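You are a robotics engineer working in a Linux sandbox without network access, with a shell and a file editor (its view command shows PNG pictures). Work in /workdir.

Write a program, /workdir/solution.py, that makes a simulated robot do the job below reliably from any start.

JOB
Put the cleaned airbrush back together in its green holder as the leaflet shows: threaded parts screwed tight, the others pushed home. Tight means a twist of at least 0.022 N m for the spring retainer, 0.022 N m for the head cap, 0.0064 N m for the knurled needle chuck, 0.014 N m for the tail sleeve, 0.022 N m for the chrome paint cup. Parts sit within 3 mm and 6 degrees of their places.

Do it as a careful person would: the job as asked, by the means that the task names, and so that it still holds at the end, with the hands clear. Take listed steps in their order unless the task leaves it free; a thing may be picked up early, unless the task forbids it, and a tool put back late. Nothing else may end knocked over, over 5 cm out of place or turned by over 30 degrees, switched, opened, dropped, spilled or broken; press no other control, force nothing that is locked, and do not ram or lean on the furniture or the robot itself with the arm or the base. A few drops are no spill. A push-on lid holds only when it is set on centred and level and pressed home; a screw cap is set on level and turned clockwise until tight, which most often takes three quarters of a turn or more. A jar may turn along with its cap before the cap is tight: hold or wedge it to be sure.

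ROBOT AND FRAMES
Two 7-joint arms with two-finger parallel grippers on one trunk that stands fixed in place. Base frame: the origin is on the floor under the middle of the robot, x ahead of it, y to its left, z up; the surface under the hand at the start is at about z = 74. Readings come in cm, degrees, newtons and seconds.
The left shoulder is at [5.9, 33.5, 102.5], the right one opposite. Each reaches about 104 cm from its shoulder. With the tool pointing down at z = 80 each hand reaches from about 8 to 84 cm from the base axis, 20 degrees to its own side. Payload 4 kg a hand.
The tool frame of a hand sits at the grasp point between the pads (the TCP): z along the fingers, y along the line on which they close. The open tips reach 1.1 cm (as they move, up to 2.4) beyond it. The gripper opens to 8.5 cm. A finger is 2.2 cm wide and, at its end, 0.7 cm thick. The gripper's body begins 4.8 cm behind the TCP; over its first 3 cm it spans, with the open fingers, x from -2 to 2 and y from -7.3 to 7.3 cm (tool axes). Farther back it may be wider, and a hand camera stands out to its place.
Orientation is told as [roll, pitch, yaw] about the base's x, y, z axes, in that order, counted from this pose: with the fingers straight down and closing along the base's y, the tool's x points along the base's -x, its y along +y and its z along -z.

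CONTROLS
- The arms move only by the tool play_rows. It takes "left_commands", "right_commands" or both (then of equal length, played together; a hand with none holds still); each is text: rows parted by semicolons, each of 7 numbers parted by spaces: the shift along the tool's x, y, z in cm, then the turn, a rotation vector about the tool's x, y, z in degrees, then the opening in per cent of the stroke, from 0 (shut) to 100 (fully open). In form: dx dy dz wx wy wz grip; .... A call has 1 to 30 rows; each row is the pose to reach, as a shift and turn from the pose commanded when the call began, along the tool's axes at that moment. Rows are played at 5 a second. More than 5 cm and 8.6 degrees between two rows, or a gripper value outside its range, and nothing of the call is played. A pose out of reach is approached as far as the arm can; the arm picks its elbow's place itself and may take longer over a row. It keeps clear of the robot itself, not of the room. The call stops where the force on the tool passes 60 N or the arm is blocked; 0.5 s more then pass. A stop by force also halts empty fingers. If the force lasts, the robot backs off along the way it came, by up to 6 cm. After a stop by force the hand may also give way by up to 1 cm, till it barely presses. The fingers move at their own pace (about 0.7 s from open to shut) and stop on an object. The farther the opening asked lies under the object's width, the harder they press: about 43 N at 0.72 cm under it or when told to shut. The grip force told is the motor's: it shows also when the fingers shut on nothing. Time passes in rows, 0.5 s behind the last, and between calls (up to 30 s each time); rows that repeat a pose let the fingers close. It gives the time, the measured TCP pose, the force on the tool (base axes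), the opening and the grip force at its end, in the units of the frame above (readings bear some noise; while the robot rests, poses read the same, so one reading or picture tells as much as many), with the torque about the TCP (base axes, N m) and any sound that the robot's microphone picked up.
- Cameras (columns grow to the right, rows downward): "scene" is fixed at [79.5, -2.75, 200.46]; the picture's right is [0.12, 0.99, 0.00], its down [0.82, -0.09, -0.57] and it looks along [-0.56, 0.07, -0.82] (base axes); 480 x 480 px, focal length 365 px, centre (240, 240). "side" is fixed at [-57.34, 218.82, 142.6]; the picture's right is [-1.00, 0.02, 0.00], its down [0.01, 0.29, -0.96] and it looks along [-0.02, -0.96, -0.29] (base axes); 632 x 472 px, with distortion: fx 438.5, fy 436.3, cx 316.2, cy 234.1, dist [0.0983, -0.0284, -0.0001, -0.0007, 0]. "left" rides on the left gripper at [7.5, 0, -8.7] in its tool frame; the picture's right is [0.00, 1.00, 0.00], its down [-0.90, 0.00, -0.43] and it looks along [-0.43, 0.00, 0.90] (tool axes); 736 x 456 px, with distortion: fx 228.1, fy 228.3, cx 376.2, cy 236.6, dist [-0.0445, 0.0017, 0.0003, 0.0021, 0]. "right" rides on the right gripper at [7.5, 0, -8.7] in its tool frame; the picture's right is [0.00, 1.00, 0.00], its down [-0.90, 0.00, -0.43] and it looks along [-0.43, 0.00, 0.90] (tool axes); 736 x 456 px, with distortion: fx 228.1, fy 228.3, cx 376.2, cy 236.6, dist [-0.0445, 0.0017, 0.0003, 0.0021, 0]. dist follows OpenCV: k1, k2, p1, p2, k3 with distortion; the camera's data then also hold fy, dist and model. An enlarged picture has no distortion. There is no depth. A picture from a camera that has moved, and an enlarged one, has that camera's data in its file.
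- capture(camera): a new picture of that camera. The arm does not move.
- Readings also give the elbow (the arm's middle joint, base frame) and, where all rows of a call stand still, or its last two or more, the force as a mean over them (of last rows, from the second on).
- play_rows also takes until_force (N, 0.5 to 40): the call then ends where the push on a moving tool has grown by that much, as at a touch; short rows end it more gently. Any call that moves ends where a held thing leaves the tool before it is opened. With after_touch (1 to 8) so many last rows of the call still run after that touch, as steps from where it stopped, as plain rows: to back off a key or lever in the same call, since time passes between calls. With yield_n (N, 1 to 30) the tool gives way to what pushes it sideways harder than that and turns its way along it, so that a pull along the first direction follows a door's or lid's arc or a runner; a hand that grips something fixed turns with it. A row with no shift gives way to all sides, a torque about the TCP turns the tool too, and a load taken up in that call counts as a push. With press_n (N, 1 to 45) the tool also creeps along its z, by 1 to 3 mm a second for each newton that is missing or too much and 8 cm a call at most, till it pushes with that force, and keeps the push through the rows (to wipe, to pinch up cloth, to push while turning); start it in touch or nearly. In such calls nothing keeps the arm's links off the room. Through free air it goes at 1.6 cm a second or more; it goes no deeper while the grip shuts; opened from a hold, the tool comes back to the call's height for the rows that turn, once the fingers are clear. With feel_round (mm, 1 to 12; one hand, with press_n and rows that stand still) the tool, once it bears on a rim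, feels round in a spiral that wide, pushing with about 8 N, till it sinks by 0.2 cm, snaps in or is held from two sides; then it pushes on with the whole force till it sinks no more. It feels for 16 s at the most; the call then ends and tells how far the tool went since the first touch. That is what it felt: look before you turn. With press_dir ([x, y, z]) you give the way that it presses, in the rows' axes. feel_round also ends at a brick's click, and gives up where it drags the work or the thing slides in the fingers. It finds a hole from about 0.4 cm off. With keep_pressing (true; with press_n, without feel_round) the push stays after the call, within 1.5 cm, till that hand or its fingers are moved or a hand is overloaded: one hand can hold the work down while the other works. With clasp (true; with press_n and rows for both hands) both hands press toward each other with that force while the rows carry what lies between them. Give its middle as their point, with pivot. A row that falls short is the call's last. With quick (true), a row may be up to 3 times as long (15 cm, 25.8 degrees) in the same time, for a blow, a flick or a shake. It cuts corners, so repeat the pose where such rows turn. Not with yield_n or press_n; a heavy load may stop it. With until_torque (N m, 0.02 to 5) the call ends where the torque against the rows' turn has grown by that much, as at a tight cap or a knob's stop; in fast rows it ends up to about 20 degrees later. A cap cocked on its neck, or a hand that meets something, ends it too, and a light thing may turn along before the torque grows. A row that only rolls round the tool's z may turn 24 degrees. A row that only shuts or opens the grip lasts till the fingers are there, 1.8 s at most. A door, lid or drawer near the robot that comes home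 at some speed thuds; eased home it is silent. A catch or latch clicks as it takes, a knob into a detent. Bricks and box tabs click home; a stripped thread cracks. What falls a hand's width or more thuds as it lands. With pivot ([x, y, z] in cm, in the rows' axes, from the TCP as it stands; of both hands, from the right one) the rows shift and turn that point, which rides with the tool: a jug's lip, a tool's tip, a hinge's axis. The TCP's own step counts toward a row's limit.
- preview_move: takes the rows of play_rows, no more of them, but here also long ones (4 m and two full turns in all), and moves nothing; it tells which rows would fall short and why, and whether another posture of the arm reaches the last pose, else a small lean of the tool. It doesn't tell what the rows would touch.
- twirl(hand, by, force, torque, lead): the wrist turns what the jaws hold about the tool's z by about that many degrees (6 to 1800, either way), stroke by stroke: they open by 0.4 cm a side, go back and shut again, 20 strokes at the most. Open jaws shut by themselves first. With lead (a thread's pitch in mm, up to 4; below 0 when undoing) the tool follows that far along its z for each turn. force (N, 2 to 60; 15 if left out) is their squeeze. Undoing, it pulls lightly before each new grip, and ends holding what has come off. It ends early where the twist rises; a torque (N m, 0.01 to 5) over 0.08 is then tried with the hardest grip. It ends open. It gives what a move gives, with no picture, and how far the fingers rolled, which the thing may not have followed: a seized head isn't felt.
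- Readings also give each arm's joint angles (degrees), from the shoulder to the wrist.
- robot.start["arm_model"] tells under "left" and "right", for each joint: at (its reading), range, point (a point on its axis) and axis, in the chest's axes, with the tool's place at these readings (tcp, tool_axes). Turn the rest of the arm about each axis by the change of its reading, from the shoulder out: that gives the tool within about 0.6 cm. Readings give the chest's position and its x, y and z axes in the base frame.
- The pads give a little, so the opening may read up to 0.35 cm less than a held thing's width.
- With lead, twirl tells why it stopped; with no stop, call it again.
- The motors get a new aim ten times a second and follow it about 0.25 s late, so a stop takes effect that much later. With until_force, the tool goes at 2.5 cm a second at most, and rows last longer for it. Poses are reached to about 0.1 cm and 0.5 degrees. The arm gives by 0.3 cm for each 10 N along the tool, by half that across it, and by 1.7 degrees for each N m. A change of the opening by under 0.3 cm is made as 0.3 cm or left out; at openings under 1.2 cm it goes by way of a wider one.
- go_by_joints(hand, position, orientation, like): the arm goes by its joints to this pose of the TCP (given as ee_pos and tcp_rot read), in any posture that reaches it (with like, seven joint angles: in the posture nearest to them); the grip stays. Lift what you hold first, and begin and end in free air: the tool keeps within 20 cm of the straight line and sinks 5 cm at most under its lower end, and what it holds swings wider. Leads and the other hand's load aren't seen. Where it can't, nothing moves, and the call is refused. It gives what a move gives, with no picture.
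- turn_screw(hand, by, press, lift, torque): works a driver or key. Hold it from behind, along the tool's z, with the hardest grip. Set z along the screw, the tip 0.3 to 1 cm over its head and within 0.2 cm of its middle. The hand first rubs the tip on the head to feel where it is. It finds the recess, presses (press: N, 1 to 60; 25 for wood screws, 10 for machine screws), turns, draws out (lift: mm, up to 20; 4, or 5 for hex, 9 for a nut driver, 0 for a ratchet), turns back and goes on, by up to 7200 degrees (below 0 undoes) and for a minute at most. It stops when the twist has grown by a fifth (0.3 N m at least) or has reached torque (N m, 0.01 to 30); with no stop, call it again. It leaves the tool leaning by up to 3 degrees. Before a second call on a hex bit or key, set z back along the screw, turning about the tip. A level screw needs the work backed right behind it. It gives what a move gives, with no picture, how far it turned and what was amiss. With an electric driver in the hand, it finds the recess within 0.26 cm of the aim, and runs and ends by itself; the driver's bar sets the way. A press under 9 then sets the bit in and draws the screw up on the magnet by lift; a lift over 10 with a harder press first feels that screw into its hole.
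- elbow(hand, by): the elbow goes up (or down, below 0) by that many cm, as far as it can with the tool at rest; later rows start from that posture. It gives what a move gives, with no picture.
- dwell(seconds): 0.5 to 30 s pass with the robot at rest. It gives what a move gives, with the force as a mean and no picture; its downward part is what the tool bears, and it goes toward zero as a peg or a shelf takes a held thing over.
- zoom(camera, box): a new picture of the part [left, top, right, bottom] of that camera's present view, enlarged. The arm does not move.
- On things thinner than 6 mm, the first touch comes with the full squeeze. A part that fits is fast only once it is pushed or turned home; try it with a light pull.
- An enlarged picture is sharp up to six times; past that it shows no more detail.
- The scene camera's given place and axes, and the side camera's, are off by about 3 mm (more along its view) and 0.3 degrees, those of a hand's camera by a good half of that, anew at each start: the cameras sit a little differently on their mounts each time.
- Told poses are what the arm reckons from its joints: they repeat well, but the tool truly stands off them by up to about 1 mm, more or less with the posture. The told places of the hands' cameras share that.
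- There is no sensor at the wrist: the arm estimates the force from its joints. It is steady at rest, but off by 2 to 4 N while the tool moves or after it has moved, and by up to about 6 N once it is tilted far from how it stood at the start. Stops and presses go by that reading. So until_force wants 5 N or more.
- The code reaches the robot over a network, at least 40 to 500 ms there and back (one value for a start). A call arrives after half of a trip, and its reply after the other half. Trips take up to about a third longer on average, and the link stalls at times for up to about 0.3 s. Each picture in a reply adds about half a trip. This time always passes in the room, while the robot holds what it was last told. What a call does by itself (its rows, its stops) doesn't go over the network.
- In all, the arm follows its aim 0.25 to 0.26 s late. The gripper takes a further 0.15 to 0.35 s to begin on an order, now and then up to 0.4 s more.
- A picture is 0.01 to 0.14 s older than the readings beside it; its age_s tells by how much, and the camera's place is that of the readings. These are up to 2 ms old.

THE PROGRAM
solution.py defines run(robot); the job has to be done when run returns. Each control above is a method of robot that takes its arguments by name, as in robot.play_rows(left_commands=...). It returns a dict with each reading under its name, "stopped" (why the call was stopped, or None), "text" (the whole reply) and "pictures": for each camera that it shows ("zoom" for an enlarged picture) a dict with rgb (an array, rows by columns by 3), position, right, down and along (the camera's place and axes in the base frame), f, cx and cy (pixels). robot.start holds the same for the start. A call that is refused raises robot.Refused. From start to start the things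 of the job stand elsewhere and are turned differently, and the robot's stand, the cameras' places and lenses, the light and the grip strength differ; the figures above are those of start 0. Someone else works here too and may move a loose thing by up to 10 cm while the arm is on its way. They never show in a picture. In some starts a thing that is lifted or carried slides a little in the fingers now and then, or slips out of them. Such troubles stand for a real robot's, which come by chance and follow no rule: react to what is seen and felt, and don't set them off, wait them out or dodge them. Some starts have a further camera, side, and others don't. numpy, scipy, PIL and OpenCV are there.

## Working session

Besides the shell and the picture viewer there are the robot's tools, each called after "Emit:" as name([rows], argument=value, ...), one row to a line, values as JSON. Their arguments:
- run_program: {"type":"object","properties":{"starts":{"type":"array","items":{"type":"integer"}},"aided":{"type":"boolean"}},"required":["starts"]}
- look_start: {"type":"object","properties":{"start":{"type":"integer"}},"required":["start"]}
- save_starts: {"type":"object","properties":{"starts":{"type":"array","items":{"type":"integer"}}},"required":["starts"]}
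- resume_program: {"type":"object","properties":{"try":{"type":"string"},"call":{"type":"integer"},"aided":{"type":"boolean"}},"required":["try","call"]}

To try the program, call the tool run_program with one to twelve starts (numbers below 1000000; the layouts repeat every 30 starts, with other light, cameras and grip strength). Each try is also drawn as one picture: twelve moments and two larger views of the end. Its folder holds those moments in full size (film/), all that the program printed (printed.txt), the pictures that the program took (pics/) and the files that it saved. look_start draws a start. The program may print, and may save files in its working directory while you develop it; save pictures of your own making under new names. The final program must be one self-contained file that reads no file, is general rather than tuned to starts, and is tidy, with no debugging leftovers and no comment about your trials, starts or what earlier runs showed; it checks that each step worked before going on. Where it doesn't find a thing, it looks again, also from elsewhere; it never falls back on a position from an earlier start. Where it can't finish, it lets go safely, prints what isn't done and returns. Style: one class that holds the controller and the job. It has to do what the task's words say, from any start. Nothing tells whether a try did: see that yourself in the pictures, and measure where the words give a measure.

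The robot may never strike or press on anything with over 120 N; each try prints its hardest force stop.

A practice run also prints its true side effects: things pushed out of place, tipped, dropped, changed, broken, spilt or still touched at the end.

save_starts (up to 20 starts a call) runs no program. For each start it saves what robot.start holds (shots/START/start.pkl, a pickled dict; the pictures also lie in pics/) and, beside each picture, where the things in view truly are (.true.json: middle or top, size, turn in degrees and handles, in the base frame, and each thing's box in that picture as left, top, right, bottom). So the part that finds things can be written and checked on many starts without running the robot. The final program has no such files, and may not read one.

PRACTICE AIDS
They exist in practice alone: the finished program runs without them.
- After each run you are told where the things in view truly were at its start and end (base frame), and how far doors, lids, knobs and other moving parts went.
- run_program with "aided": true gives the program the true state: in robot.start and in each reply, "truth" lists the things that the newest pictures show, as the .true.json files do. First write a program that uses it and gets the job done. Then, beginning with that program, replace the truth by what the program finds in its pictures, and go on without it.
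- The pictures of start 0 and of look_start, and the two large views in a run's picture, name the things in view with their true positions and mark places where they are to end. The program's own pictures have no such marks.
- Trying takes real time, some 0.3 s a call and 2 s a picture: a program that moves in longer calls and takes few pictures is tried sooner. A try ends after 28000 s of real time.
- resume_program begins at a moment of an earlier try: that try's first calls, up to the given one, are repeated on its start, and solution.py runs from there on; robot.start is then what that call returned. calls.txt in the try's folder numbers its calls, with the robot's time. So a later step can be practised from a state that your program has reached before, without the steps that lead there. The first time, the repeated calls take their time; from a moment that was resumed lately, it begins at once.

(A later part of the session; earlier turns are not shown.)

```bash
cd /workdir; wc -l src/*; cat src/00_head.py src/05_shapes.py src/07_things.py
```

```text
   95 src/00_head.py
   79 src/05_shapes.py
  139 src/07_things.py
  306 src/10_motion.py
  159 src/20_vision.py
  221 src/30_survey.py
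  280 src/40_handling.py
  125 src/50_holder.py
  220 src/60_parts.py
   71 src/70_job.py
 1695 total
"""Puts the airbrush back together in its holder, in the order of the leaflet.

Lengths are in cm, angles in degrees and forces in N; places are in the base
frame unless a name or comment says otherwise.
"""
import warnings

import cv2
import numpy as np
from scipy import ndimage, optimize, spatial
from scipy.spatial.transform import Rotation

X, Y, Z = np.eye(3)
HANDS = ("left", "right")
OTHER = {"left": "right", "right": "left"}
SIDE = {"left": 1, "right": -1}
TOOL_DOWN = np.diag([-1.0, 1.0, -1.0])
STROKE = 8.5
ATTEMPTS = 9
ELBOW_ROOM = 56
MAST_AT = -4
CAMERA_AT = np.array([7.5, 0.0, -8.7])
CAMERA_AXES = np.array([[0.0, 1.0, 0.0], [-0.9026, 0.0, -0.4305], [-0.4305, 0.0, 0.9026]]).T

TABLE_TOP = 74.0
BOARD_TOP = 74.9
CLEAR_HEIGHT = 87.0
UPRIGHT = np.eye(3)


class Trouble(Exception):
    """A step did not work out."""


class Missed(Trouble):
    """The fingers have shut on nothing."""


def unit(v):
    v = np.asarray(v, float)
    return v / np.linalg.norm(v)


def turn(axis, degrees):
    return Rotation.from_rotvec(unit(axis) * degrees, degrees=True).as_matrix()


def frame(z, x):
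    """The axes whose z is the one given and whose x lies nearest to the one given."""
    z = unit(z)
    x = unit(np.asarray(x, float) - z * np.dot(x, z))
    return np.stack([x, np.cross(z, x), z], axis=1)


def angle_between(a, b):
    return float(np.degrees(np.arccos(np.clip(unit(a) @ unit(b), -1, 1))))


def heading(way):
    return float(np.degrees(np.arctan2(way[1], way[0])) % 360)


def across(way, length=1.0):
    """Two ways square to this one."""
    return frame(way, X if abs(unit(way)[0]) < 0.9 else Y).T[:2] * length


def spun(rotation):
    return Rotation.from_rotvec(rotation, degrees=True).as_matrix()


def lattice(ways, counts):
    """Even steps along each of the ways, that many to either side."""
    spans = [np.linspace(-1, 1, 2 * int(count) + 1) for count in counts]
    return np.stack(np.meshgrid(*spans), axis=-1).reshape(-1, len(ways)) @ ways if spans else np.zeros((1, 3))


def joined(outer, inner):
    """A pose (a place and axes) given within another one, in the wider frame."""
    return outer[0] + outer[1] @ inner[0], outer[1] @ inner[1]


def undone(pose):
    return -pose[1].T @ pose[0], pose[1].T


def within(outer, pose):
    """A pose as it stands within another one."""
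    return joined(undone(outer), pose)


def tip_reach(width):
    """How far the finger tips stand beyond the TCP at this opening."""
    return np.sqrt(5.7 ** 2 - (width / 2 - 0.535) ** 2) - 3.28


# ------------------------------------------------------------------------ shapes
# A model is a list of pieces in a thing's own axes. A turned piece is given by
# its section, as (height, radius) corners; a block by its middle and its size.

def turned(section, at=(0, 0, 0), along=Z, drawn=True):
    section = np.array(section, float)
    low = section[:, 0].min()
    solid = np.zeros((round(np.ptp(section[:, 0]) * 100) + 3, round(section[:, 1].max() * 100) + 3), np.uint8)
    cv2.fillPoly(solid, [np.round((section - [low, 0])[:, ::-1] * 100 + [0, 1]).astype(np.int32)], 1)
    solid = cv2.erode(solid, np.ones((3, 3), np.uint8), borderType=cv2.BORDER_REPLICATE)
    axes = frame(along, X if abs(along[0]) < 0.9 else Y)
    return dict(section=section, solid=solid, low=low, at=np.array(at, float), axes=axes, drawn=drawn)


def block(at, size, drawn=True):
    return dict(half=np.array(size) / 2, at=np.array(at, float), axes=UPRIGHT, drawn=drawn)


def placed(model, at, axes=UPRIGHT, drawn=True):
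    """The model as it stands in a wider frame."""
    return [dict(piece, at=at + axes @ piece["at"], axes=axes @ piece["axes"], drawn=piece["drawn"] and drawn)
            for piece in model]


def inside(piece, points):
    local = (points - piece["at"]) @ piece["axes"]
    if "half" in piece:
        return np.all(np.abs(local) < piece["half"] - 0.015, axis=-1)
    rows, columns = piece["solid"].shape
    row = np.clip(np.round((local[..., 2] - piece["low"]) * 100 + 1), 0, rows - 1).astype(int)
    column = np.minimum(np.round(np.hypot(local[..., 0], local[..., 1]) * 100), columns - 1).astype(int)
    return piece["solid"][row, column] > 0


def dotted(start, end, spacing):
    count = int(round(np.linalg.norm(end - start) / spacing))
    shares = (np.arange(count)[:, None] + 0.5) / max(count, 1)
    return start + (end - start) * shares, np.tile(end - start, (count, 1))


def piece_edges(piece, eye, spacing):
    """Points on the rims and outlines of a piece, and the ways they run."""
    lines, axes = [], piece["axes"]
    if "half" in piece:
        for k in range(3):
            for signs in ((1, 1, 1), (1, 1, -1), (1, -1, 1), (1, -1, -1)):
                end = piece["half"] * np.roll(signs, k)
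                lines.append(dotted(end * np.roll((-1, 1, 1), k), end, spacing))
    else:
        axes = frame(axes[:, 2], eye - piece["at"] + 1e-4)
        aside, _, above = (eye - piece["at"]) @ axes
        section = piece["section"]
        for (h0, r0), (h1, r1) in zip(section, section[1:]):
            cosine = (r0 + (r1 - r0) / (h1 - h0) * (above - h0)) / aside if h1 > h0 else 1
            for sine in np.sqrt(max(0, 1 - cosine ** 2)) * np.array([-1, 1]) if abs(cosine) < 0.97 else []:
                lines.append(dotted(np.array([r0 * cosine, r0 * sine, h0]), np.array([r1 * cosine, r1 * sine, h1]), spacing))
        for before, (h, r), after in zip(section, section[1:], section[2:]):
            if r > 0 and angle_between(np.array([h, r]) - before, after - [h, r]) > 42:
                t = np.linspace(0, 2 * np.pi, max(8, int(2 * np.pi * r / spacing)), endpoint=False)
                lines.append((np.c_[r * np.cos(t), r * np.sin(t), np.full_like(t, h)], np.c_[-np.sin(t), np.cos(t), 0 * t]))
    points, ways = (np.concatenate(column) for column in zip(*lines))
    return piece["at"] + points @ axes.T, ways @ axes.T / np.linalg.norm(ways, axis=1, keepdims=True)


def visible_edges(model, eye, spacing):
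    edges = [piece_edges(piece, eye, spacing) for piece in model if piece["drawn"]]
    points, ways = (np.concatenate(column) for column in zip(*edges))
    sight = (eye - points) / np.linalg.norm(eye - points, axis=1, keepdims=True)
    probes = points[:, None] + sight[:, None] * np.geomspace(0.04, 12, 44)[:, None]
    seen = ~np.any([inside(piece, probes).any(axis=1) for piece in model], axis=0)
    return points[seen], ways[seen]


def skin(model, spacing=0.3):
    """Points spread over the outside of a model."""
    eyes = [20 * unit(way) for way in ((1, 0, 0.1), (0, 1, 0.1), (0.1, 0, 1))]
    return np.concatenate([piece_edges(piece, piece["at"] + eye, spacing)[0] for piece in model for eye in eyes])

# ------------------------------------------------------------------------ things
# A part's origin is the middle of its leading end, and its z runs back from there.

SECTIONS = {
    "trigger": [(0, 0), (0, 0.2), (0.75, 0.2), (0.75, 0.36), (1.6, 0.36), (1.6, 0.6), (2.0, 0.6), (2.0, 0)],
    "tube": [(0, 0), (0, 0.44), (0.5, 0.44), (0.5, 0.23), (4.4, 0.23), (4.4, 0.15), (3.4, 0.15), (3.4, 0)],
    "spring": [(0, 0.28), (0, 0.41), (1.4, 0.41), (1.4, 0.28), (0, 0.28)],
    "retainer": [(0, 0.28), (0, 0.46), (0.55, 0.46), (0.55, 0.66), (1.1, 0.66), (1.1, 0.44), (1.6, 0.44), (1.6, 0.28), (0, 0.28)],
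    "nozzle": [(0, 0), (0, 0.23), (0.55, 0.23), (0.55, 0.37), (0.85, 0.37), (0.85, 0.3), (1.8, 0.085), (1.8, 0)],
    "cap": [(0, 0.48), (0, 0.66), (0.95, 0.66), (1.85, 0.46), (2.3, 0.46), (2.3, 0.35), (1.3, 0.35), (0, 0.48)],
    "needle": [(0, 0), (0, 0.02), (1.2, 0.07), (11.9, 0.07), (11.9, 0)],
    "chuck": [(0, 0.26), (0, 0.44), (0.7, 0.44), (1.2, 0.33), (1.2, 0.11), (0.7, 0.11), (0.7, 0.26), (0, 0.26)],
    "tail": [(0, 0.48), (0, 0.66), (2.0, 0.66), (5.35, 0.41), (5.7, 0.2), (5.7, 0), (3, 0), (3, 0.48), (0, 0.48)],
    "cup": [(0, 0.36), (0, 0.54), (0.7, 0.54), (1.88, 1.31), (3.4, 1.31), (3.4, 1.21), (1.88, 1.21), (0.7, 0.36), (0, 0.36)],
    "lid": [(0, 0), (0, 1.15), (0.55, 1.15), (0.55, 1.4), (0.8, 1.4), (0.95, 0.6), (1.8, 0.6), (1.8, 0)],
}
PARTS = {name: [turned(section)] for name, section in SECTIONS.items()}
COIL_PITCH = 0.29

# On the board: where a part stands (from the board's middle and top), and its stand's radii and height.
STANDS = {
    "trigger": ((-9.5, -11.5, 1.2), 0.5, 0.25, 1.8),
    "tube": ((-2.5, -11.5, 0), 0.88, 0.48, 1.2),
    "spring": ((4.5, -11.5, 1.4), 0.46, 0.2, 1.4),
    "retainer": ((-9.5, -18.5, 1.15), 0.7, 0.5, 1.72),
    "chuck": ((-2.5, -18.5, 1.6), 0.44, 0.2, 1.6),
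    "tail": ((4.5, -18.5, 0), 0, 0, 0),
    "needle": ((-2.5, -25.4, 0), 0.5, 0.11, 4.5),
    "nozzle": ((-6.0, 11.5, 1.45), 0.41, 0.25, 2.0),
    "cap": ((2.0, 11.5, 1.2), 0.65, 0.3, 1.2),
}

# On the barrel, in the leaflet's order: where a part ends up, the way it stands out, and how far it goes in.
SEATS = {
    "trigger": (0.25 * Z, Z, 0.65),
    "tube": (-0.4 * Y, -Y, 2.6),
    "spring": (-2.35 * Y, -Y, 2.45),
    "retainer": (-2.45 * Y, -Y, 2.35),
    "nozzle": (4.05 * Y, Y, 0.55),
    "cap": (4.0 * Y, Y, 1.85),
    "needle": (5.6 * Y, -Y, 10.4),
    "chuck": (-4.15 * Y, -Y, 2.15),
    "tail": (-3.55 * Y, -Y, 2.75),
    "cup": (2.15 * Y + 0.8 * Z, Z, 0.5),
    "lid": (2.15 * Y + 3.65 * Z, Z, 0.55),
}

# The twist that the threaded parts get (N m): well over what counts as tight.
TWISTS = {"retainer": 0.04, "cap": 0.04, "chuck": 0.014, "tail": 0.028, "cup": 0.04}

# How near to its leading end the finger tips come on a part held from behind, and how far
# from that end the pads reach on a part held by its front.
GRIPS = {
    "trigger": (1.1, 1.0), "tube": (3.2, 2.5), "spring": (0.8, 0.6), "retainer": (0.65, 0.5),
    "nozzle": (0.45, 0.35), "cap": (0.48, 0.4), "needle": (10.9, 5.0), "chuck": (0.25, 0.3),
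    "tail": (0.7, 0.65), "cup": (1.9, 0.65), "lid": (0.95, 1.4),
}
FIRST_NEEDLE_GRIP = 5.6

# How far from upright a loose part may come to rest.
RESTING_TILTS = dict.fromkeys(SECTIONS, (0, 90, 180)) | dict(
    trigger=(76, 180), tube=(0, 93), nozzle=(0, 76, 104), needle=(90,), tail=(0, 92), cup=(69, 94, 180), lid=(0, 18, 40, 65, 90, 128, 155, 180))


def length_of(name):
    return max(height for height, _ in SECTIONS[name])


def girth(name, low, high):
    """A part's greatest width between two heights."""
    solid = PARTS[name][0]["solid"][max(0, int(low * 100)):int(high * 100)]
    return (np.flatnonzero(solid.any(axis=0)).max() + 1) / 50


def ring(outer, inner, height, at=(0, 0, 0)):
    return turned([(0, inner), (0, outer), (height, outer), (height, inner), (0, inner)], at)


def stand_of(name):
    """A part's stand, in the part's axes."""
    place, outer, inner, height = STANDS[name]
    return [ring(outer, inner, height, (0, 0, -place[2]))] if height else []


# The barrel's origin is where its stem meets its axis; y points to its front and z up.
BARREL = [
    turned([(-3.0, 0.54), (-3.0, 0.65), (3.0, 0.65), (4.0, 0.58), (4.0, 0.45), (4.6, 0.45), (4.6, 0.32), (4.0, 0.25), (4.0, 0),
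            (-1, 0), (-1, 0.54), (-3.0, 0.54)], along=Y),
    turned([(0.4, 0), (0.4, 0.5), (2.4, 0.5), (2.6, 0.42), (3.4, 0.42), (3.4, 0)], along=-Z),
    turned([(0.4, 0), (0.4, 0.42), (0.9, 0.42), (0.9, 0.25), (0.4, 0.25)]),
    turned([(0.4, 0), (0.4, 0.42), (0.8, 0.42), (0.8, 0.33), (1.3, 0.33), (1.3, 0.2), (0.4, 0.2)], at=(0, 2.15, 0)),
]

# The holder's origin is under its socket, on what it stands on; its axes are those of the barrel in it.
HOLDER = [
    block((0, 0, 0.73), (7.5, 10.9, 1.46)),
    turned([(1.6, 0.73), (1.6, 1.0), (5.56, 1.0), (5.56, 0.73), (1.6, 0.73)]),
    *(block((0, y, 3.96), (1.0, 0.56, 4.72)) for y in (-1.93, 2.82)),
    *(block((0, y, 6.42), (2.08, 0.56, 0.2)) for y in (-1.93, 2.82)),
    *(block((x, y, 6.9), (0.3, 0.56, 0.76)) for y in (-1.93, 2.82) for x in (-0.89, 0.89)),
]
BARREL_HEIGHT = 7.15

MODELS = dict(PARTS, barrel=BARREL, holder=HOLDER)

# The least agreement of a model with the pictures that counts as seeing the thing.
CLEAR = dict.fromkeys(PARTS, 0.42) | dict(barrel=0.36, holder=0.42)

# The board's origin is the middle of its top; x points away from the robot and y along it.
MAT_MIDDLE, MAT_SIZE = np.array([-1.93, -3.35, 0]), np.array([21.8, 52.7, 0.002])
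BOARD_SIZE = np.array([28.0, 72.0])
LABEL_MIDDLE, LABEL_SIZE = np.array([-12.7, 29.8]), np.array([2.2, 10.6])
FIXTURES = [ring(1.0, 0.58, 0.3, (-6, 19, 0)), ring(1.5, 1.22, 1.06, (2, 19, 0)),
            *(piece for name in STANDS for piece in placed(stand_of(name), np.array(STANDS[name][0])))]

# Places on the board: where the barrel goes into the holder, and where level hands reach both its ends.
# There the holder stands a little askew, which keeps the right wrist off the stands.
LOADING_PLACE, WORK_PLACE, WORK_SKEW = (7.0, 0.0), (-11.7, 9.0), -4.0
BARREL_PLACE = (-8.5, 0.0)
PARKING = [(5, 27), (0, 31), (9, 32), (10, 24), (6, -31), (11, -25)]
SPARE_PLACES = [(2, 0), (8, 3), (8, -4), (-4, 0)]
LEAFLET_FOOT, LEAFLET_LEAN = 15.5, 0.6


def pad_faces(width):
    """The sides of the finger pads that face the hand's camera, in the tool's axes."""
    return [block((1.1, side * (width / 2 + 0.415), tip_reach(width) - 2.045), (0.002, 0.51, 3.41)) for side in (-1, 1)]


def fingers(width):
    """The fingers, as far as they hide other things, in the tool's axes."""
    tip = tip_reach(width)
    return [block((0, side * (width / 2 + y), tip - z), size, drawn=False) for side in (-1, 1)
            for y, z, size in ((0.34, 2.45, (2.3, 0.8, 4.9)), (1.0, 4.0, (2.0, 1.0, 6.0)), (2.0, 6.0, (3.2, 2.5, 4.0)))]


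# The hand behind its fingers: the knuckles, the body with the camera, and the wrist.
HAND_BODY = [block((0, 0, -6.4), (4.0, 14.0, 3.2)), block((2.05, 0, -10.0), (14.9, 7.5, 5.0)), block((0, 0, -20), (8.0, 8.0, 16.0))]
BODY_CORNERS = np.concatenate([piece["at"] + lattice(np.diag(piece["half"]), (1, 1, 1)) for piece in HAND_BODY])
```

```bash
cd /workdir; cat src/10_motion.py src/20_vision.py
```

```text
class AirbrushJob:
    """The two arms, their cameras and the steps of the job."""

    def __init__(self, robot):
        self.robot = robot
        self.now = robot.start
        self.aim = {h: self.pose(h) for h in HANDS}
        self.opening = {h: min(STROKE, self.width(h)) for h in HANDS}
        self.mount = {h: np.zeros(6) for h in HANDS}
        self.lens = {h: robot.start["pictures"][h] for h in HANDS}
        self.arm = {h: self.arm_sizes(h) for h in HANDS}
        self.sounds = []
        self.board = None
        self.table_edge = None
        self.loose = {}
        self.holding = {h: None for h in HANDS}
        self.steadying = None
        self.barrel = None
        self.short = {}
        self.done = []

    # ------------------------------------------------------------------ readings

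    def call(self, control, **arguments):
        reply = getattr(self.robot, control)(**arguments)
        if "left_ee_pos" in reply:
            self.now = reply
        self.sounds += [line for line in reply["text"].splitlines() if line.startswith("heard")]
        return reply

    def pose(self, hand):
        rotation = Rotation.from_euler("xyz", self.now[hand + "_tcp_rot"], degrees=True)
        return np.array(self.now[hand + "_ee_pos"], float), rotation.as_matrix() @ TOOL_DOWN

    def width(self, hand):
        return self.now[hand + "_width"]

    def force(self, hand):
        return np.array(self.now.get(hand + "_mean force", self.now[hand + "_wrist_force"]), float)

    def held(self, hand):
        return self.holding[hand] and self.holding[hand][0]

    def hand_with(self, name):
        return next((hand for hand in HANDS if self.held(hand) == name), None)

    def held_pose(self, hand):
        return joined(self.pose(hand), self.holding[hand][1])

    def check_hold(self, hand):
        name = self.held(hand)
        if name and self.width(hand) < 0.5 * self.holding[hand][2]:
            self.holding[hand] = None
            self.loose.pop(name, None)
            raise Trouble(f"the {name} has left the fingers")

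    # ------------------------------------------------------------------ postures

    def arm_sizes(self, hand):
        model = self.robot.start["arm_model"][hand]
        points = np.array(model["point"]) + self.robot.start["chest position"]
        tcp = np.array(model["tcp"]) + self.robot.start["chest position"]
        lengths = np.linalg.norm([points[3] - points[1], points[5] - points[3], tcp - points[5]], axis=1)
        tool = self.link_axes(hand, model["at"])[-1].T @ np.array(model["tool_axes"]).T
        return dict(shoulder=points[1], lengths=lengths, range=np.array(model["range"]), tool=np.round(tool))

    @staticmethod
    def link_axes(hand, joints):
        """The axes of the upper arm, the forearm and the hand."""
        q = np.array(joints, float) * [-SIDE[hand], 1, SIDE[hand], 1, SIDE[hand], 1, SIDE[hand]]
        upper = Rotation.from_euler("ZYZ", q[:3], degrees=True).as_matrix()
        fore = upper @ turn(Y, q[3])
        return upper, fore, fore @ Rotation.from_euler("ZYZ", q[4:], degrees=True).as_matrix()

    def arm_points(self, hand, joints):
        """Elbow, wrist and TCP, and the tool's axes."""
        arm, links = self.arm[hand], self.link_axes(hand, joints)
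        steps = [axes[:, 2] * length for axes, length in zip(links, arm["lengths"])]
        return arm["shoulder"] + np.cumsum(steps, axis=0), links[-1] @ arm["tool"]

    def postures(self, hand, place, axes):
        """Joint angles that reach a pose with the elbow high and the wrist bent back, each with a cost.

        With the wrist bent back, a level hand has its camera on top in the middle of the last joint's range.
        """
        arm, side = self.arm[hand], SIDE[hand]
        upper, fore, tool = arm["lengths"]
        line = place - axes[:, 2] * tool - arm["shoulder"]
        span = np.linalg.norm(line)
        cosine = (span ** 2 - upper ** 2 - fore ** 2) / (2 * upper * fore)
        if abs(cosine) > 0.97:
            return []
        along = (span ** 2 + upper ** 2 - fore ** 2) / (2 * span)
        high = frame(line, Z)[:, 0] * np.sqrt(upper ** 2 - along ** 2)
        middle = self.board[0][1] if self.board else 0
        found = []
        for swivel in range(-60, 61, 5):
            elbow = unit(line) * along + turn(line, swivel) @ high
            x, y, z = arm["shoulder"] + elbow
            to_mast = np.hypot(x - MAST_AT, max(0, side * y))
            if z < 100 or side * (y - middle) > ELBOW_ROOM or to_mast < 13:
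                continue
            first = frame(elbow, line - elbow)
            second = first @ turn(Y, np.degrees(np.arccos(cosine)))
            wrist = self.zyz(second.T @ axes @ arm["tool"].T) * [1, -1, 1] + [180, 0, 180]
            q = np.r_[self.zyz(first), np.degrees(np.arccos(cosine)), wrist]
            q = (q * [-side, 1, side, 1, side, 1, side] + 180) % 360 - 180
            margin = np.minimum(q - arm["range"][:, 0], arm["range"][:, 1] - q)
            if margin.min() > 1 and q[4] > 0:
                cost = (swivel / 40) ** 2 + np.sum(np.maximum(0, 1 - margin / 35) ** 2) * 4 + max(0, 1 + q[5] / 25) * 2
                found.append((cost + max(0, 20 - to_mast) / 3, q))
        return found

    @staticmethod
    def zyz(m):
        return np.degrees([np.arctan2(m[1, 2], m[0, 2]), np.arccos(np.clip(m[2, 2], -1, 1)), np.arctan2(m[2, 1], -m[2, 0])])

    def joints(self, hand):
        return np.array(self.now[hand + "_joint angles"], float)

    def best_posture(self, hand, place, axes, roll=0):
        """The cheapest posture, with room to roll the tool that far either way."""
        options = [(cost + np.abs(q - self.joints(hand)).max() / 300, tuple(q))
                   for cost, q in self.postures(hand, place, axes) if abs(q[6]) + roll < 172]
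        return min(options) if options else (np.inf, None)

    # -------------------------------------------------------------------- moving

    def play(self, hand, poses, opening=None, **options):
        """Plays poses given in the base frame. Tells whether a touch or twist ended them."""
        if opening is not None:
            self.opening[hand] = float(np.clip(opening, 0, STROKE))
        for first in range(0, len(poses), 30):
            (place, axes), batch = self.aim[hand], poses[first:first + 30]
            rows = [[*(axes.T @ (p - place)), *Rotation.from_matrix(axes.T @ r).as_rotvec(degrees=True),
                     self.opening[hand] / STROKE * 100] for p, r in batch]
            text = ";".join(" ".join(f"{value:.4f}" for value in row) for row in rows)
            reply = self.call("play_rows", **{hand + "_commands": text}, **options)
            short = f"{hand} hand out of reach" in reply["text"]
            if short or reply["stopped"] or "press_n" in options:
                self.aim[hand] = self.pose(hand)
            else:
                self.aim[hand] = batch[-1]
            self.check_hold(hand)
            if short:
                raise Trouble(f"the {hand} hand can't reach its aim")
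            if reply["stopped"]:
                if "as was asked" not in reply["stopped"]:
                    raise Trouble(reply["stopped"])
                return True
        return False

    def move(self, hand, place=None, axes=None, opening=None, step=3.0, swing=8.0, rest=0, **options):
        """A straight move with at most step and swing a row, then rows at rest. Faster turns would walk the elbow outward."""
        start, start_axes = self.aim[hand]
        place = start if place is None else np.array(place, float)
        axes = start_axes if axes is None else axes
        rotation = Rotation.from_matrix(start_axes.T @ axes).as_rotvec(degrees=True)
        count = int(np.ceil(max(np.linalg.norm(place - start) / step, np.linalg.norm(rotation) / swing, 1e-6)))
        shares = list(np.arange(1, count + 1) / count) + [1.0] * rest
        poses = [(start + (place - start) * s, start_axes @ Rotation.from_rotvec(rotation * s, degrees=True).as_matrix())
                 for s in shares]
        return self.play(hand, poses, opening, **options)

    def settle(self, hand, place, axes=None, within=0.05, step=1.0):
        """Goes to a pose in free air and trims the aim till the readings agree with it."""
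        place = np.array(place, float)
        axes = self.aim[hand][1] if axes is None else axes
        self.move(hand, place, axes, step=step, rest=2)
        for _ in range(5):
            at, at_axes = self.pose(hand)
            slant = Rotation.from_matrix(axes @ at_axes.T)
            if np.linalg.norm(place - at) <= within and np.degrees(slant.magnitude()) < 0.35:
                break
            aim, aim_axes = self.aim[hand]
            self.move(hand, aim + 0.7 * (place - at), Rotation.from_rotvec(slant.as_rotvec() * 0.7).as_matrix() @ aim_axes, rest=2)

    def hop(self, hand, posture, pose=None):
        """One move by the joints into a posture. Tells whether the robot found a way."""
        points, axes = self.arm_points(hand, posture)
        place, axes = pose or (points[2], axes)
        with warnings.catch_warnings():
            warnings.simplefilter("ignore")
            angles = Rotation.from_matrix(axes @ TOOL_DOWN).as_euler("xyz", degrees=True)
        try:
            reply = self.call("go_by_joints", hand=hand, position=place.tolist(), orientation=angles.tolist(),
                              like=[float(q) for q in posture])
        except self.robot.Refused:
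            return False
        self.aim[hand] = self.pose(hand) if reply["stopped"] else (place, axes)
        self.check_hold(hand)
        if reply["stopped"]:
            raise Trouble(reply["stopped"])
        return True

    def travel(self, hand, place, axes, roll=0, splits=2):
        """Goes through free air by the joints, by way of the middle where the tool would sag or stray."""
        place = np.array(place, float)
        posture = self.best_posture(hand, place, axes, roll)[1]
        if posture is None:
            raise Trouble(f"no posture of the {hand} arm reaches {np.round(place)}")
        (start, start_axes), here = self.pose(hand), self.joints(hand)
        shares = np.linspace(0, 1, 9)[:, None]
        path = np.array([self.arm_points(hand, q)[0][2] for q in here + (posture - here) * shares])
        stray = path - start - (place - start) * shares
        halfway = (start + place) / 2, self.arm_points(hand, (here + posture) / 2)[1]
        splits *= self.best_posture(hand, *halfway)[1] is not None
        if not splits or (np.linalg.norm(stray, axis=1).max() < 12 and stray[:, 2].min() > -3):
            if self.hop(hand, posture, (place, axes)):
                return
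        if splits:
            self.travel(hand, *halfway, splits=splits - 1)
            self.travel(hand, place, axes, roll, splits - 1)
        else:
            self.move(hand, place, axes)

    def bend_wrists_back(self):
        """Parts the hands, straightens each wrist high above the table and bends it the other way."""
        places = {hand: np.array([36.0, 26.0 * SIDE[hand], 104.0]) for hand in HANDS}
        backs = {hand: np.array(self.best_posture(hand, places[hand], TOOL_DOWN)[1]) for hand in HANDS}
        ahead = {}
        for hand in sorted(HANDS, key=lambda hand: -SIDE[hand] * self.pose(hand)[0][1]):
            if self.joints(hand)[5] > 0:
                ahead[hand] = backs[hand] * [1, 1, 1, 1, 1, -1, 1] - [0, 0, 0, 0, 180, 0, 180]
                ahead[hand][6] = np.clip((ahead[hand][6] + 180) % 360 - 180, -165, 165)
                self.hop(hand, ahead[hand])
        for hand in HANDS:
            if hand in ahead:
                self.hop(hand, np.r_[ahead[hand][:5], 25, ahead[hand][6]])
                self.hop(hand, np.r_[backs[hand][:5], -25, backs[hand][6]])
            if not self.hop(hand, backs[hand], (places[hand], TOOL_DOWN)):
                raise Trouble(f"the {hand} wrist can't be bent back")

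    def clear_height(self, hand, axes):
        """The TCP's height for travelling: the higher, the more the tool points down."""
        return CLEAR_HEIGHT - axes[2, 2] * (12 if self.held(hand) == "needle" else 7)

    def in_reach(self, hand, place, axes):
        """This place, or one a little further out where the arm can't fold far enough."""
        options = [place + ahead * X for ahead in (0, 1, 2, 3, 4)]
        return next((option for option in options if self.best_posture(hand, option - 0.5 * X, axes)[1]), place)

    def over(self, hand, place, axes):
        return self.in_reach(hand, np.r_[place[:2], max(place[2], self.clear_height(hand, axes))], axes)

    def rise(self, hand):
        place, axes = self.aim[hand]
        if place[2] < self.clear_height(hand, axes) - 0.5:
            self.move(hand, self.over(hand, place, axes), step=2.0)

    def reach(self, hand, place, axes, roll=0):
        """Goes up, over everything, and down to a pose."""
        self.rise(hand)
        above = self.over(hand, place, axes)
        self.travel(hand, above, axes, roll)
        if np.any(above != place):
            self.move(hand, place, axes, step=2.0)

    def shift(self, hand, by, **options):
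        return self.move(hand, self.aim[hand][0] + by, **options)

    def set_opening(self, hand, opening):
        self.move(hand, opening=opening)

    # ------------------------------------------------------------------- cameras

    def mounted(self, hand, place, axes, mount=None):
        """A hand camera's told place and axes, corrected for how it sits on its mount."""
        mount = self.mount[hand] if mount is None else mount
        return place + axes @ mount[:3], axes @ Rotation.from_rotvec(mount[3:], degrees=True).as_matrix()

    def as_view(self, hand, picture):
        told = np.array(picture["position"], float), frame(picture["along"], picture["right"])
        place, axes = self.mounted(hand, *told)
        hiding = [piece for h in HANDS for piece in placed(fingers(self.width(h)), *self.pose(h))]
        return dict(rgb=picture["rgb"], place=place, axes=axes, told=told, dist=picture.get("dist"),
                    hand=hand, hiding=hiding, tools={h: self.pose(h) for h in HANDS}, edges={},
                    focal=np.array([picture["f"], picture.get("fy", picture["f"])]),
                    centre=np.array([picture["cx"], picture["cy"]]))

    @staticmethod
    def project(view, points):
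        local = (np.asarray(points, float) - view["place"]) @ view["axes"]
        flat = local[..., :2] / np.maximum(local[..., 2:], 1e-3)
        if view["dist"] is not None:
            k1, k2, p1, p2, k3 = view["dist"]
            x, y = flat[..., 0], flat[..., 1]
            r2 = x * x + y * y
            radial = 1 + r2 * (k1 + r2 * (k2 + r2 * k3))
            flat = np.stack([x * radial + 2 * p1 * x * y + p2 * (r2 + 2 * x * x),
                             y * radial + p1 * (r2 + 2 * y * y) + 2 * p2 * x * y], axis=-1)
        return flat * view["focal"] + view["centre"]

    def look(self, hand, point=None, times=6.0):
        """A picture of a hand's camera: the whole, or enlarged around a point."""
        if point is None:
            return self.as_view(hand, self.call("capture", camera=hand)["pictures"][hand])
        place, axes = self.pose(hand)
        lens = dict(self.lens[hand], position=place + axes @ CAMERA_AT,
                    right=axes @ CAMERA_AXES[:, 0], along=axes @ CAMERA_AXES[:, 2])
        size = np.array(lens["rgb"].shape[1::-1])
        half = size / times / 2
        middle = np.clip(self.project(self.as_view(hand, lens), point), half, size - half)
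        box = [int(round(value)) for value in (*(middle - half), *(middle + half))]
        return self.as_view(hand, self.call("zoom", camera=hand, box=box)["pictures"]["zoom"])

    @staticmethod
    def edge_map(view, blur):
        """How clear an edge is at each pixel, and which way it runs (as a doubled angle)."""
        if blur not in view["edges"]:
            picture = cv2.GaussianBlur(np.sqrt(view["rgb"].astype(np.float32) + 30) * 22, (0, 0), blur)
            gx, gy = (cv2.Sobel(picture, cv2.CV_32F, *order, scale=1 / 8) for order in ((1, 0), (0, 1)))
            xx, xy, yy = (gx * gx).sum(axis=2), (gx * gy).sum(axis=2), (gy * gy).sum(axis=2)
            energy = xx + yy
            floor = 6 * np.quantile(energy[::4, ::4], 0.3) + 0.5 / blur ** 2
            scale = 0.5 * energy + cv2.GaussianBlur(energy, (0, 0), 1.5 * blur) * 0.8 + floor
            edges = np.dstack([(xx - yy) / scale, 2 * xy / scale])
            for line in view.get("known lines", []):
                along = line[-1] - line[0]
                angle = 2 * np.arctan2(along[0], -along[1])
                strip = cv2.polylines(np.zeros(scale.shape, np.uint8), [np.round(line).astype(np.int32)], False, 1,
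                                      int(4 * blur + view["focal"][0] / 100))
                edges[(strip > 0) & (edges @ [np.cos(angle), np.sin(angle)] > 0.9 * np.linalg.norm(edges, axis=2))] = 0
            view["edges"][blur] = edges
        return view["edges"][blur]

    def coils_filled(self, view, at, axes, any_way):
        """A view of the spring's side, with the gaps between its coils filled so that it has an outline."""
        if not 50 < angle_between(view["place"] - at, axes[:, 2]) < 130:
            return view
        pitch = self.project(view, at + COIL_PITCH * axes[:, 2]) - self.project(view, at)
        ways = np.eye(2) if any_way else [unit(pitch)]
        half = int(np.linalg.norm(pitch) / 2) + 1
        places = np.stack(np.meshgrid(*[np.arange(-half, half + 1)] * 2), axis=-1)
        brush = (np.linalg.norm(places, axis=-1) <= half) & (any_way | (np.abs(places @ [ways[0][1], -ways[0][0]]) < 0.8))
        picture = cv2.GaussianBlur(view["rgb"].astype(np.float32), (0, 0), 1.2)
        slopes = np.stack([cv2.Sobel(picture, -1, *order) for order in ((1, 0), (0, 1))], axis=-1) @ np.transpose(ways)
        solid = np.minimum(2 * np.linalg.norm(slopes, axis=(2, 3)), 255).astype(np.uint8)
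        for step in (cv2.MORPH_CLOSE, cv2.MORPH_OPEN):
            solid = cv2.morphologyEx(solid, step, brush.astype(np.uint8))
        return dict(view, rgb=np.dstack([solid] * 3), edges={})

    def drawing(self, view, model, pixels):
        """The model's edges that a view should show: points, and their doubled angles in the picture.

        The view may name things that hide the model, and the part of it that counts.
        """
        middle = np.mean([piece["at"] for piece in model if piece["drawn"]], axis=0)
        spacing = pixels * np.linalg.norm(middle - view["place"]) / view["focal"][0]
        points, ways = visible_edges(model + view["hiding"], view["place"], spacing)
        spots = self.project(view, points)
        runs = self.project(view, points + 0.01 * ways) - spots
        lengths = np.linalg.norm(runs, axis=1)
        within = np.all((spots > 0) & (spots < view["rgb"].shape[1::-1]), axis=1) & (lengths > 1e-6)
        if "near" in view:
            within &= np.linalg.norm(points - view["near"][0], axis=1) < view["near"][1]
        angles = 2 * np.arctan2(runs[within, 0], -runs[within, 1])
        spots, lengths = spots[within], lengths[within] * spacing / 0.01
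        crowding = np.exp(-spatial.distance.cdist(spots, spots, "sqeuclidean") / pixels ** 2) @ lengths
        weights = lengths / np.maximum(crowding, 1.77 * pixels)
        return points[within], np.c_[np.cos(angles), np.sin(angles)] * weights[:, None] / max(weights.sum(), 1e-6)

    def agreement(self, view, spots, angles, blur):
        """How well the picture's edges agree with drawn ones: near 1 at best, about 0 by chance."""
        if not len(angles):
            return np.zeros(spots.shape[:-2])
        flat = spots.reshape(-1, len(angles), 2).astype(np.float32)
        found = np.concatenate([cv2.remap(self.edge_map(view, blur), flat[k:k + 20000], None, cv2.INTER_LINEAR)
                                for k in range(0, len(flat), 20000)])
        return (found.reshape(len(flat), -1) @ angles.ravel().astype(np.float32)).reshape(spots.shape[:-2])

    def sweep(self, views, model, at, shifts, blur):
        """The model's agreement with the views at each of these small shifts from where it stands."""
        total = np.zeros(len(shifts))
        for view in views:
            points, angles = self.drawing(view, model, 3 * blur)
            moves = (self.project(view, at + shifts) - self.project(view, at)) / blur
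            low = np.floor(moves.min(axis=0))
            grid = np.stack(np.meshgrid(*(np.arange(a, b + 2) for a, b in zip(low, moves.max(axis=0)))), axis=-1)
            spots = self.project(view, points).astype(np.float32) + (grid[:, :, None] * blur).astype(np.float32)
            total += ndimage.map_coordinates(self.agreement(view, spots, angles, blur), (moves - low).T[::-1], order=1)
        return total / len(views)

    def fit(self, views, model, at, axes, shifts, turns=(), guesses=None):
        """Finds a model near a pose. Gives its place, its axes and how well it agrees with the views.

        shifts are the ways in which it may stand off, each as long as it may be off; turns are
        rotation vectors about its middle, likewise. Guessed poses take the place of the turns' steps.
        """
        shifts, turns = np.reshape(shifts, (-1, 3)), np.reshape(turns, (-1, 3))
        if model is PARTS["spring"]:
            views = [self.coils_filled(view, at, axes, any_way=bool(guesses)) for view in views]
        outside = skin([piece for piece in model if piece["drawn"]], 0.1)
        middle = (outside.min(axis=0) + outside.max(axis=0)) / 2
        model, size = placed(model, -middle), np.linalg.norm(outside - middle, axis=1).max()
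        pixel = min(np.linalg.norm(at - view["place"]) / view["focal"][0] for view in views)
        spans = np.r_[np.linalg.norm(shifts, axis=1), np.radians(np.linalg.norm(turns, axis=1)) * size] / pixel
        for blur in (2.0, 3.0, 4.5, 7.0, 10.0):
            counts = np.ceil(spans / blur / np.r_[[1.2] * len(shifts), [3.0] * len(turns)])
            steps = 2 * counts + 1
            if np.prod(steps[:len(shifts)]) < 60000 and (blur * pixel > 0.14 if guesses else np.prod(steps[len(shifts):]) < 60):
                break
        offsets, options = lattice(shifts, counts[:len(shifts)]), []
        poses = [(place + turned_axes @ middle, turned_axes) for place, turned_axes in guesses or []]
        for place, tried in poses or [(at + axes @ middle, spun(step) @ axes) for step in lattice(turns, counts[len(shifts):])]:
            scores = self.sweep(views, placed(model, place, tried), place, offsets, blur)
            options.append((place + offsets[scores.argmax()], tried, scores.max()))
        moves = np.r_[np.c_[shifts, 0 * shifts], np.c_[0 * turns, turns]] / spans[:, None]
        options = sorted(options, key=lambda option: -option[2])[:3]
        at, axes, _ = max((self.polish(views, model, *option[:2], moves, blur) for option in options), key=lambda option: option[2])
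        if len(views) > 1:
            at, views = self.reconcile(views, model, at, axes, shifts)
        if blur > 5:
            at, axes, _ = self.polish(views, model, at, axes, moves, 3.0)
        at, axes, score = self.polish(views, model, at, axes, moves, 2.0)
        at, axes, _ = self.polish(views, model, at, axes, moves, 1.2)
        return at - axes @ middle, axes, score

    def reconcile(self, views, model, at, axes, shifts):
        """Told poses are a little off, each in its own way. Gives the place that suits all views best,
        and the views moved so that each shows the model there."""
        offs, weights = [], []
        for view in views:
            found, _, score = self.fit([view], model, at, axes, across(at - view["place"], 0.16))
            c, s = self.drawing(view, placed(model, found, axes), 6)[1].sum(axis=0)
            plane = frame(at - view["place"], view["axes"][:, 0])[:, :2]
            offs.append(found - at)
            weights.append(plane @ [[1 + c, s], [s, 1 - c]] @ plane.T * max(score, 0.01) ** 2)
        ways = shifts / np.linalg.norm(shifts, axis=1, keepdims=True)
        pull = sum(weight @ off for weight, off in zip(weights, offs))
        shift = np.linalg.solve(ways @ sum(weights) @ ways.T + 0.003 * np.eye(len(ways)), ways @ pull) @ ways
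        return at + shift, [dict(view, place=view["place"] + shift - off) for view, off in zip(views, offs)]

    def polish(self, views, model, at, axes, moves, blur):
        """Climbs to the best agreement; moves are shifts and turns of about a pixel."""
        drawings = [self.drawing(view, placed(model, at, axes), 2 * blur) for view in views]

        def mismatch(amounts):
            move = amounts @ moves
            return -np.mean([self.agreement(view, self.project(view, at + move[:3] + (points - at) @ spun(move[3:]).T), angles, blur)
                             for view, (points, angles) in zip(views, drawings)])

        simplex = np.r_[np.zeros((1, len(moves))), np.eye(len(moves)) * blur]
        best = optimize.minimize(mismatch, simplex[0], method="Nelder-Mead",
                                 options=dict(initial_simplex=simplex, xatol=0.1, fatol=1e-4))
        move = best.x @ moves
        return at + move[:3], spun(move[3:]) @ axes, -best.fun

    def calibrate(self, hand):
        """Learns how a hand's camera sits on its mount from where it shows the finger pads, if it shows them clearly."""
        self.mount[hand] = np.zeros(6)
        self.move(hand, opening=2.2, rest=2)
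        place, axes = self.pose(hand)
        view = self.look(hand, place + axes @ [1.1, 0, 0.3])
        x, y, z = axes.T
        at, seen, score = self.fit([dict(view, hiding=[])], pad_faces(self.width(hand)), place, axes,
                                   [0.7 * x, 0.6 * y, 0.3 * unit(place - view["place"])], [0.3 * x, 0.3 * z])
        camera, camera_axes = view["told"]
        back = axes @ seen.T
        slant = Rotation.from_matrix(camera_axes.T @ back @ camera_axes).as_rotvec(degrees=True)
        if score < 0.6 or np.linalg.norm(slant) > 0.8:
            return False
        self.mount[hand] = np.r_[camera_axes.T @ (place + back @ (camera - at) - camera), slant]
        return True
```

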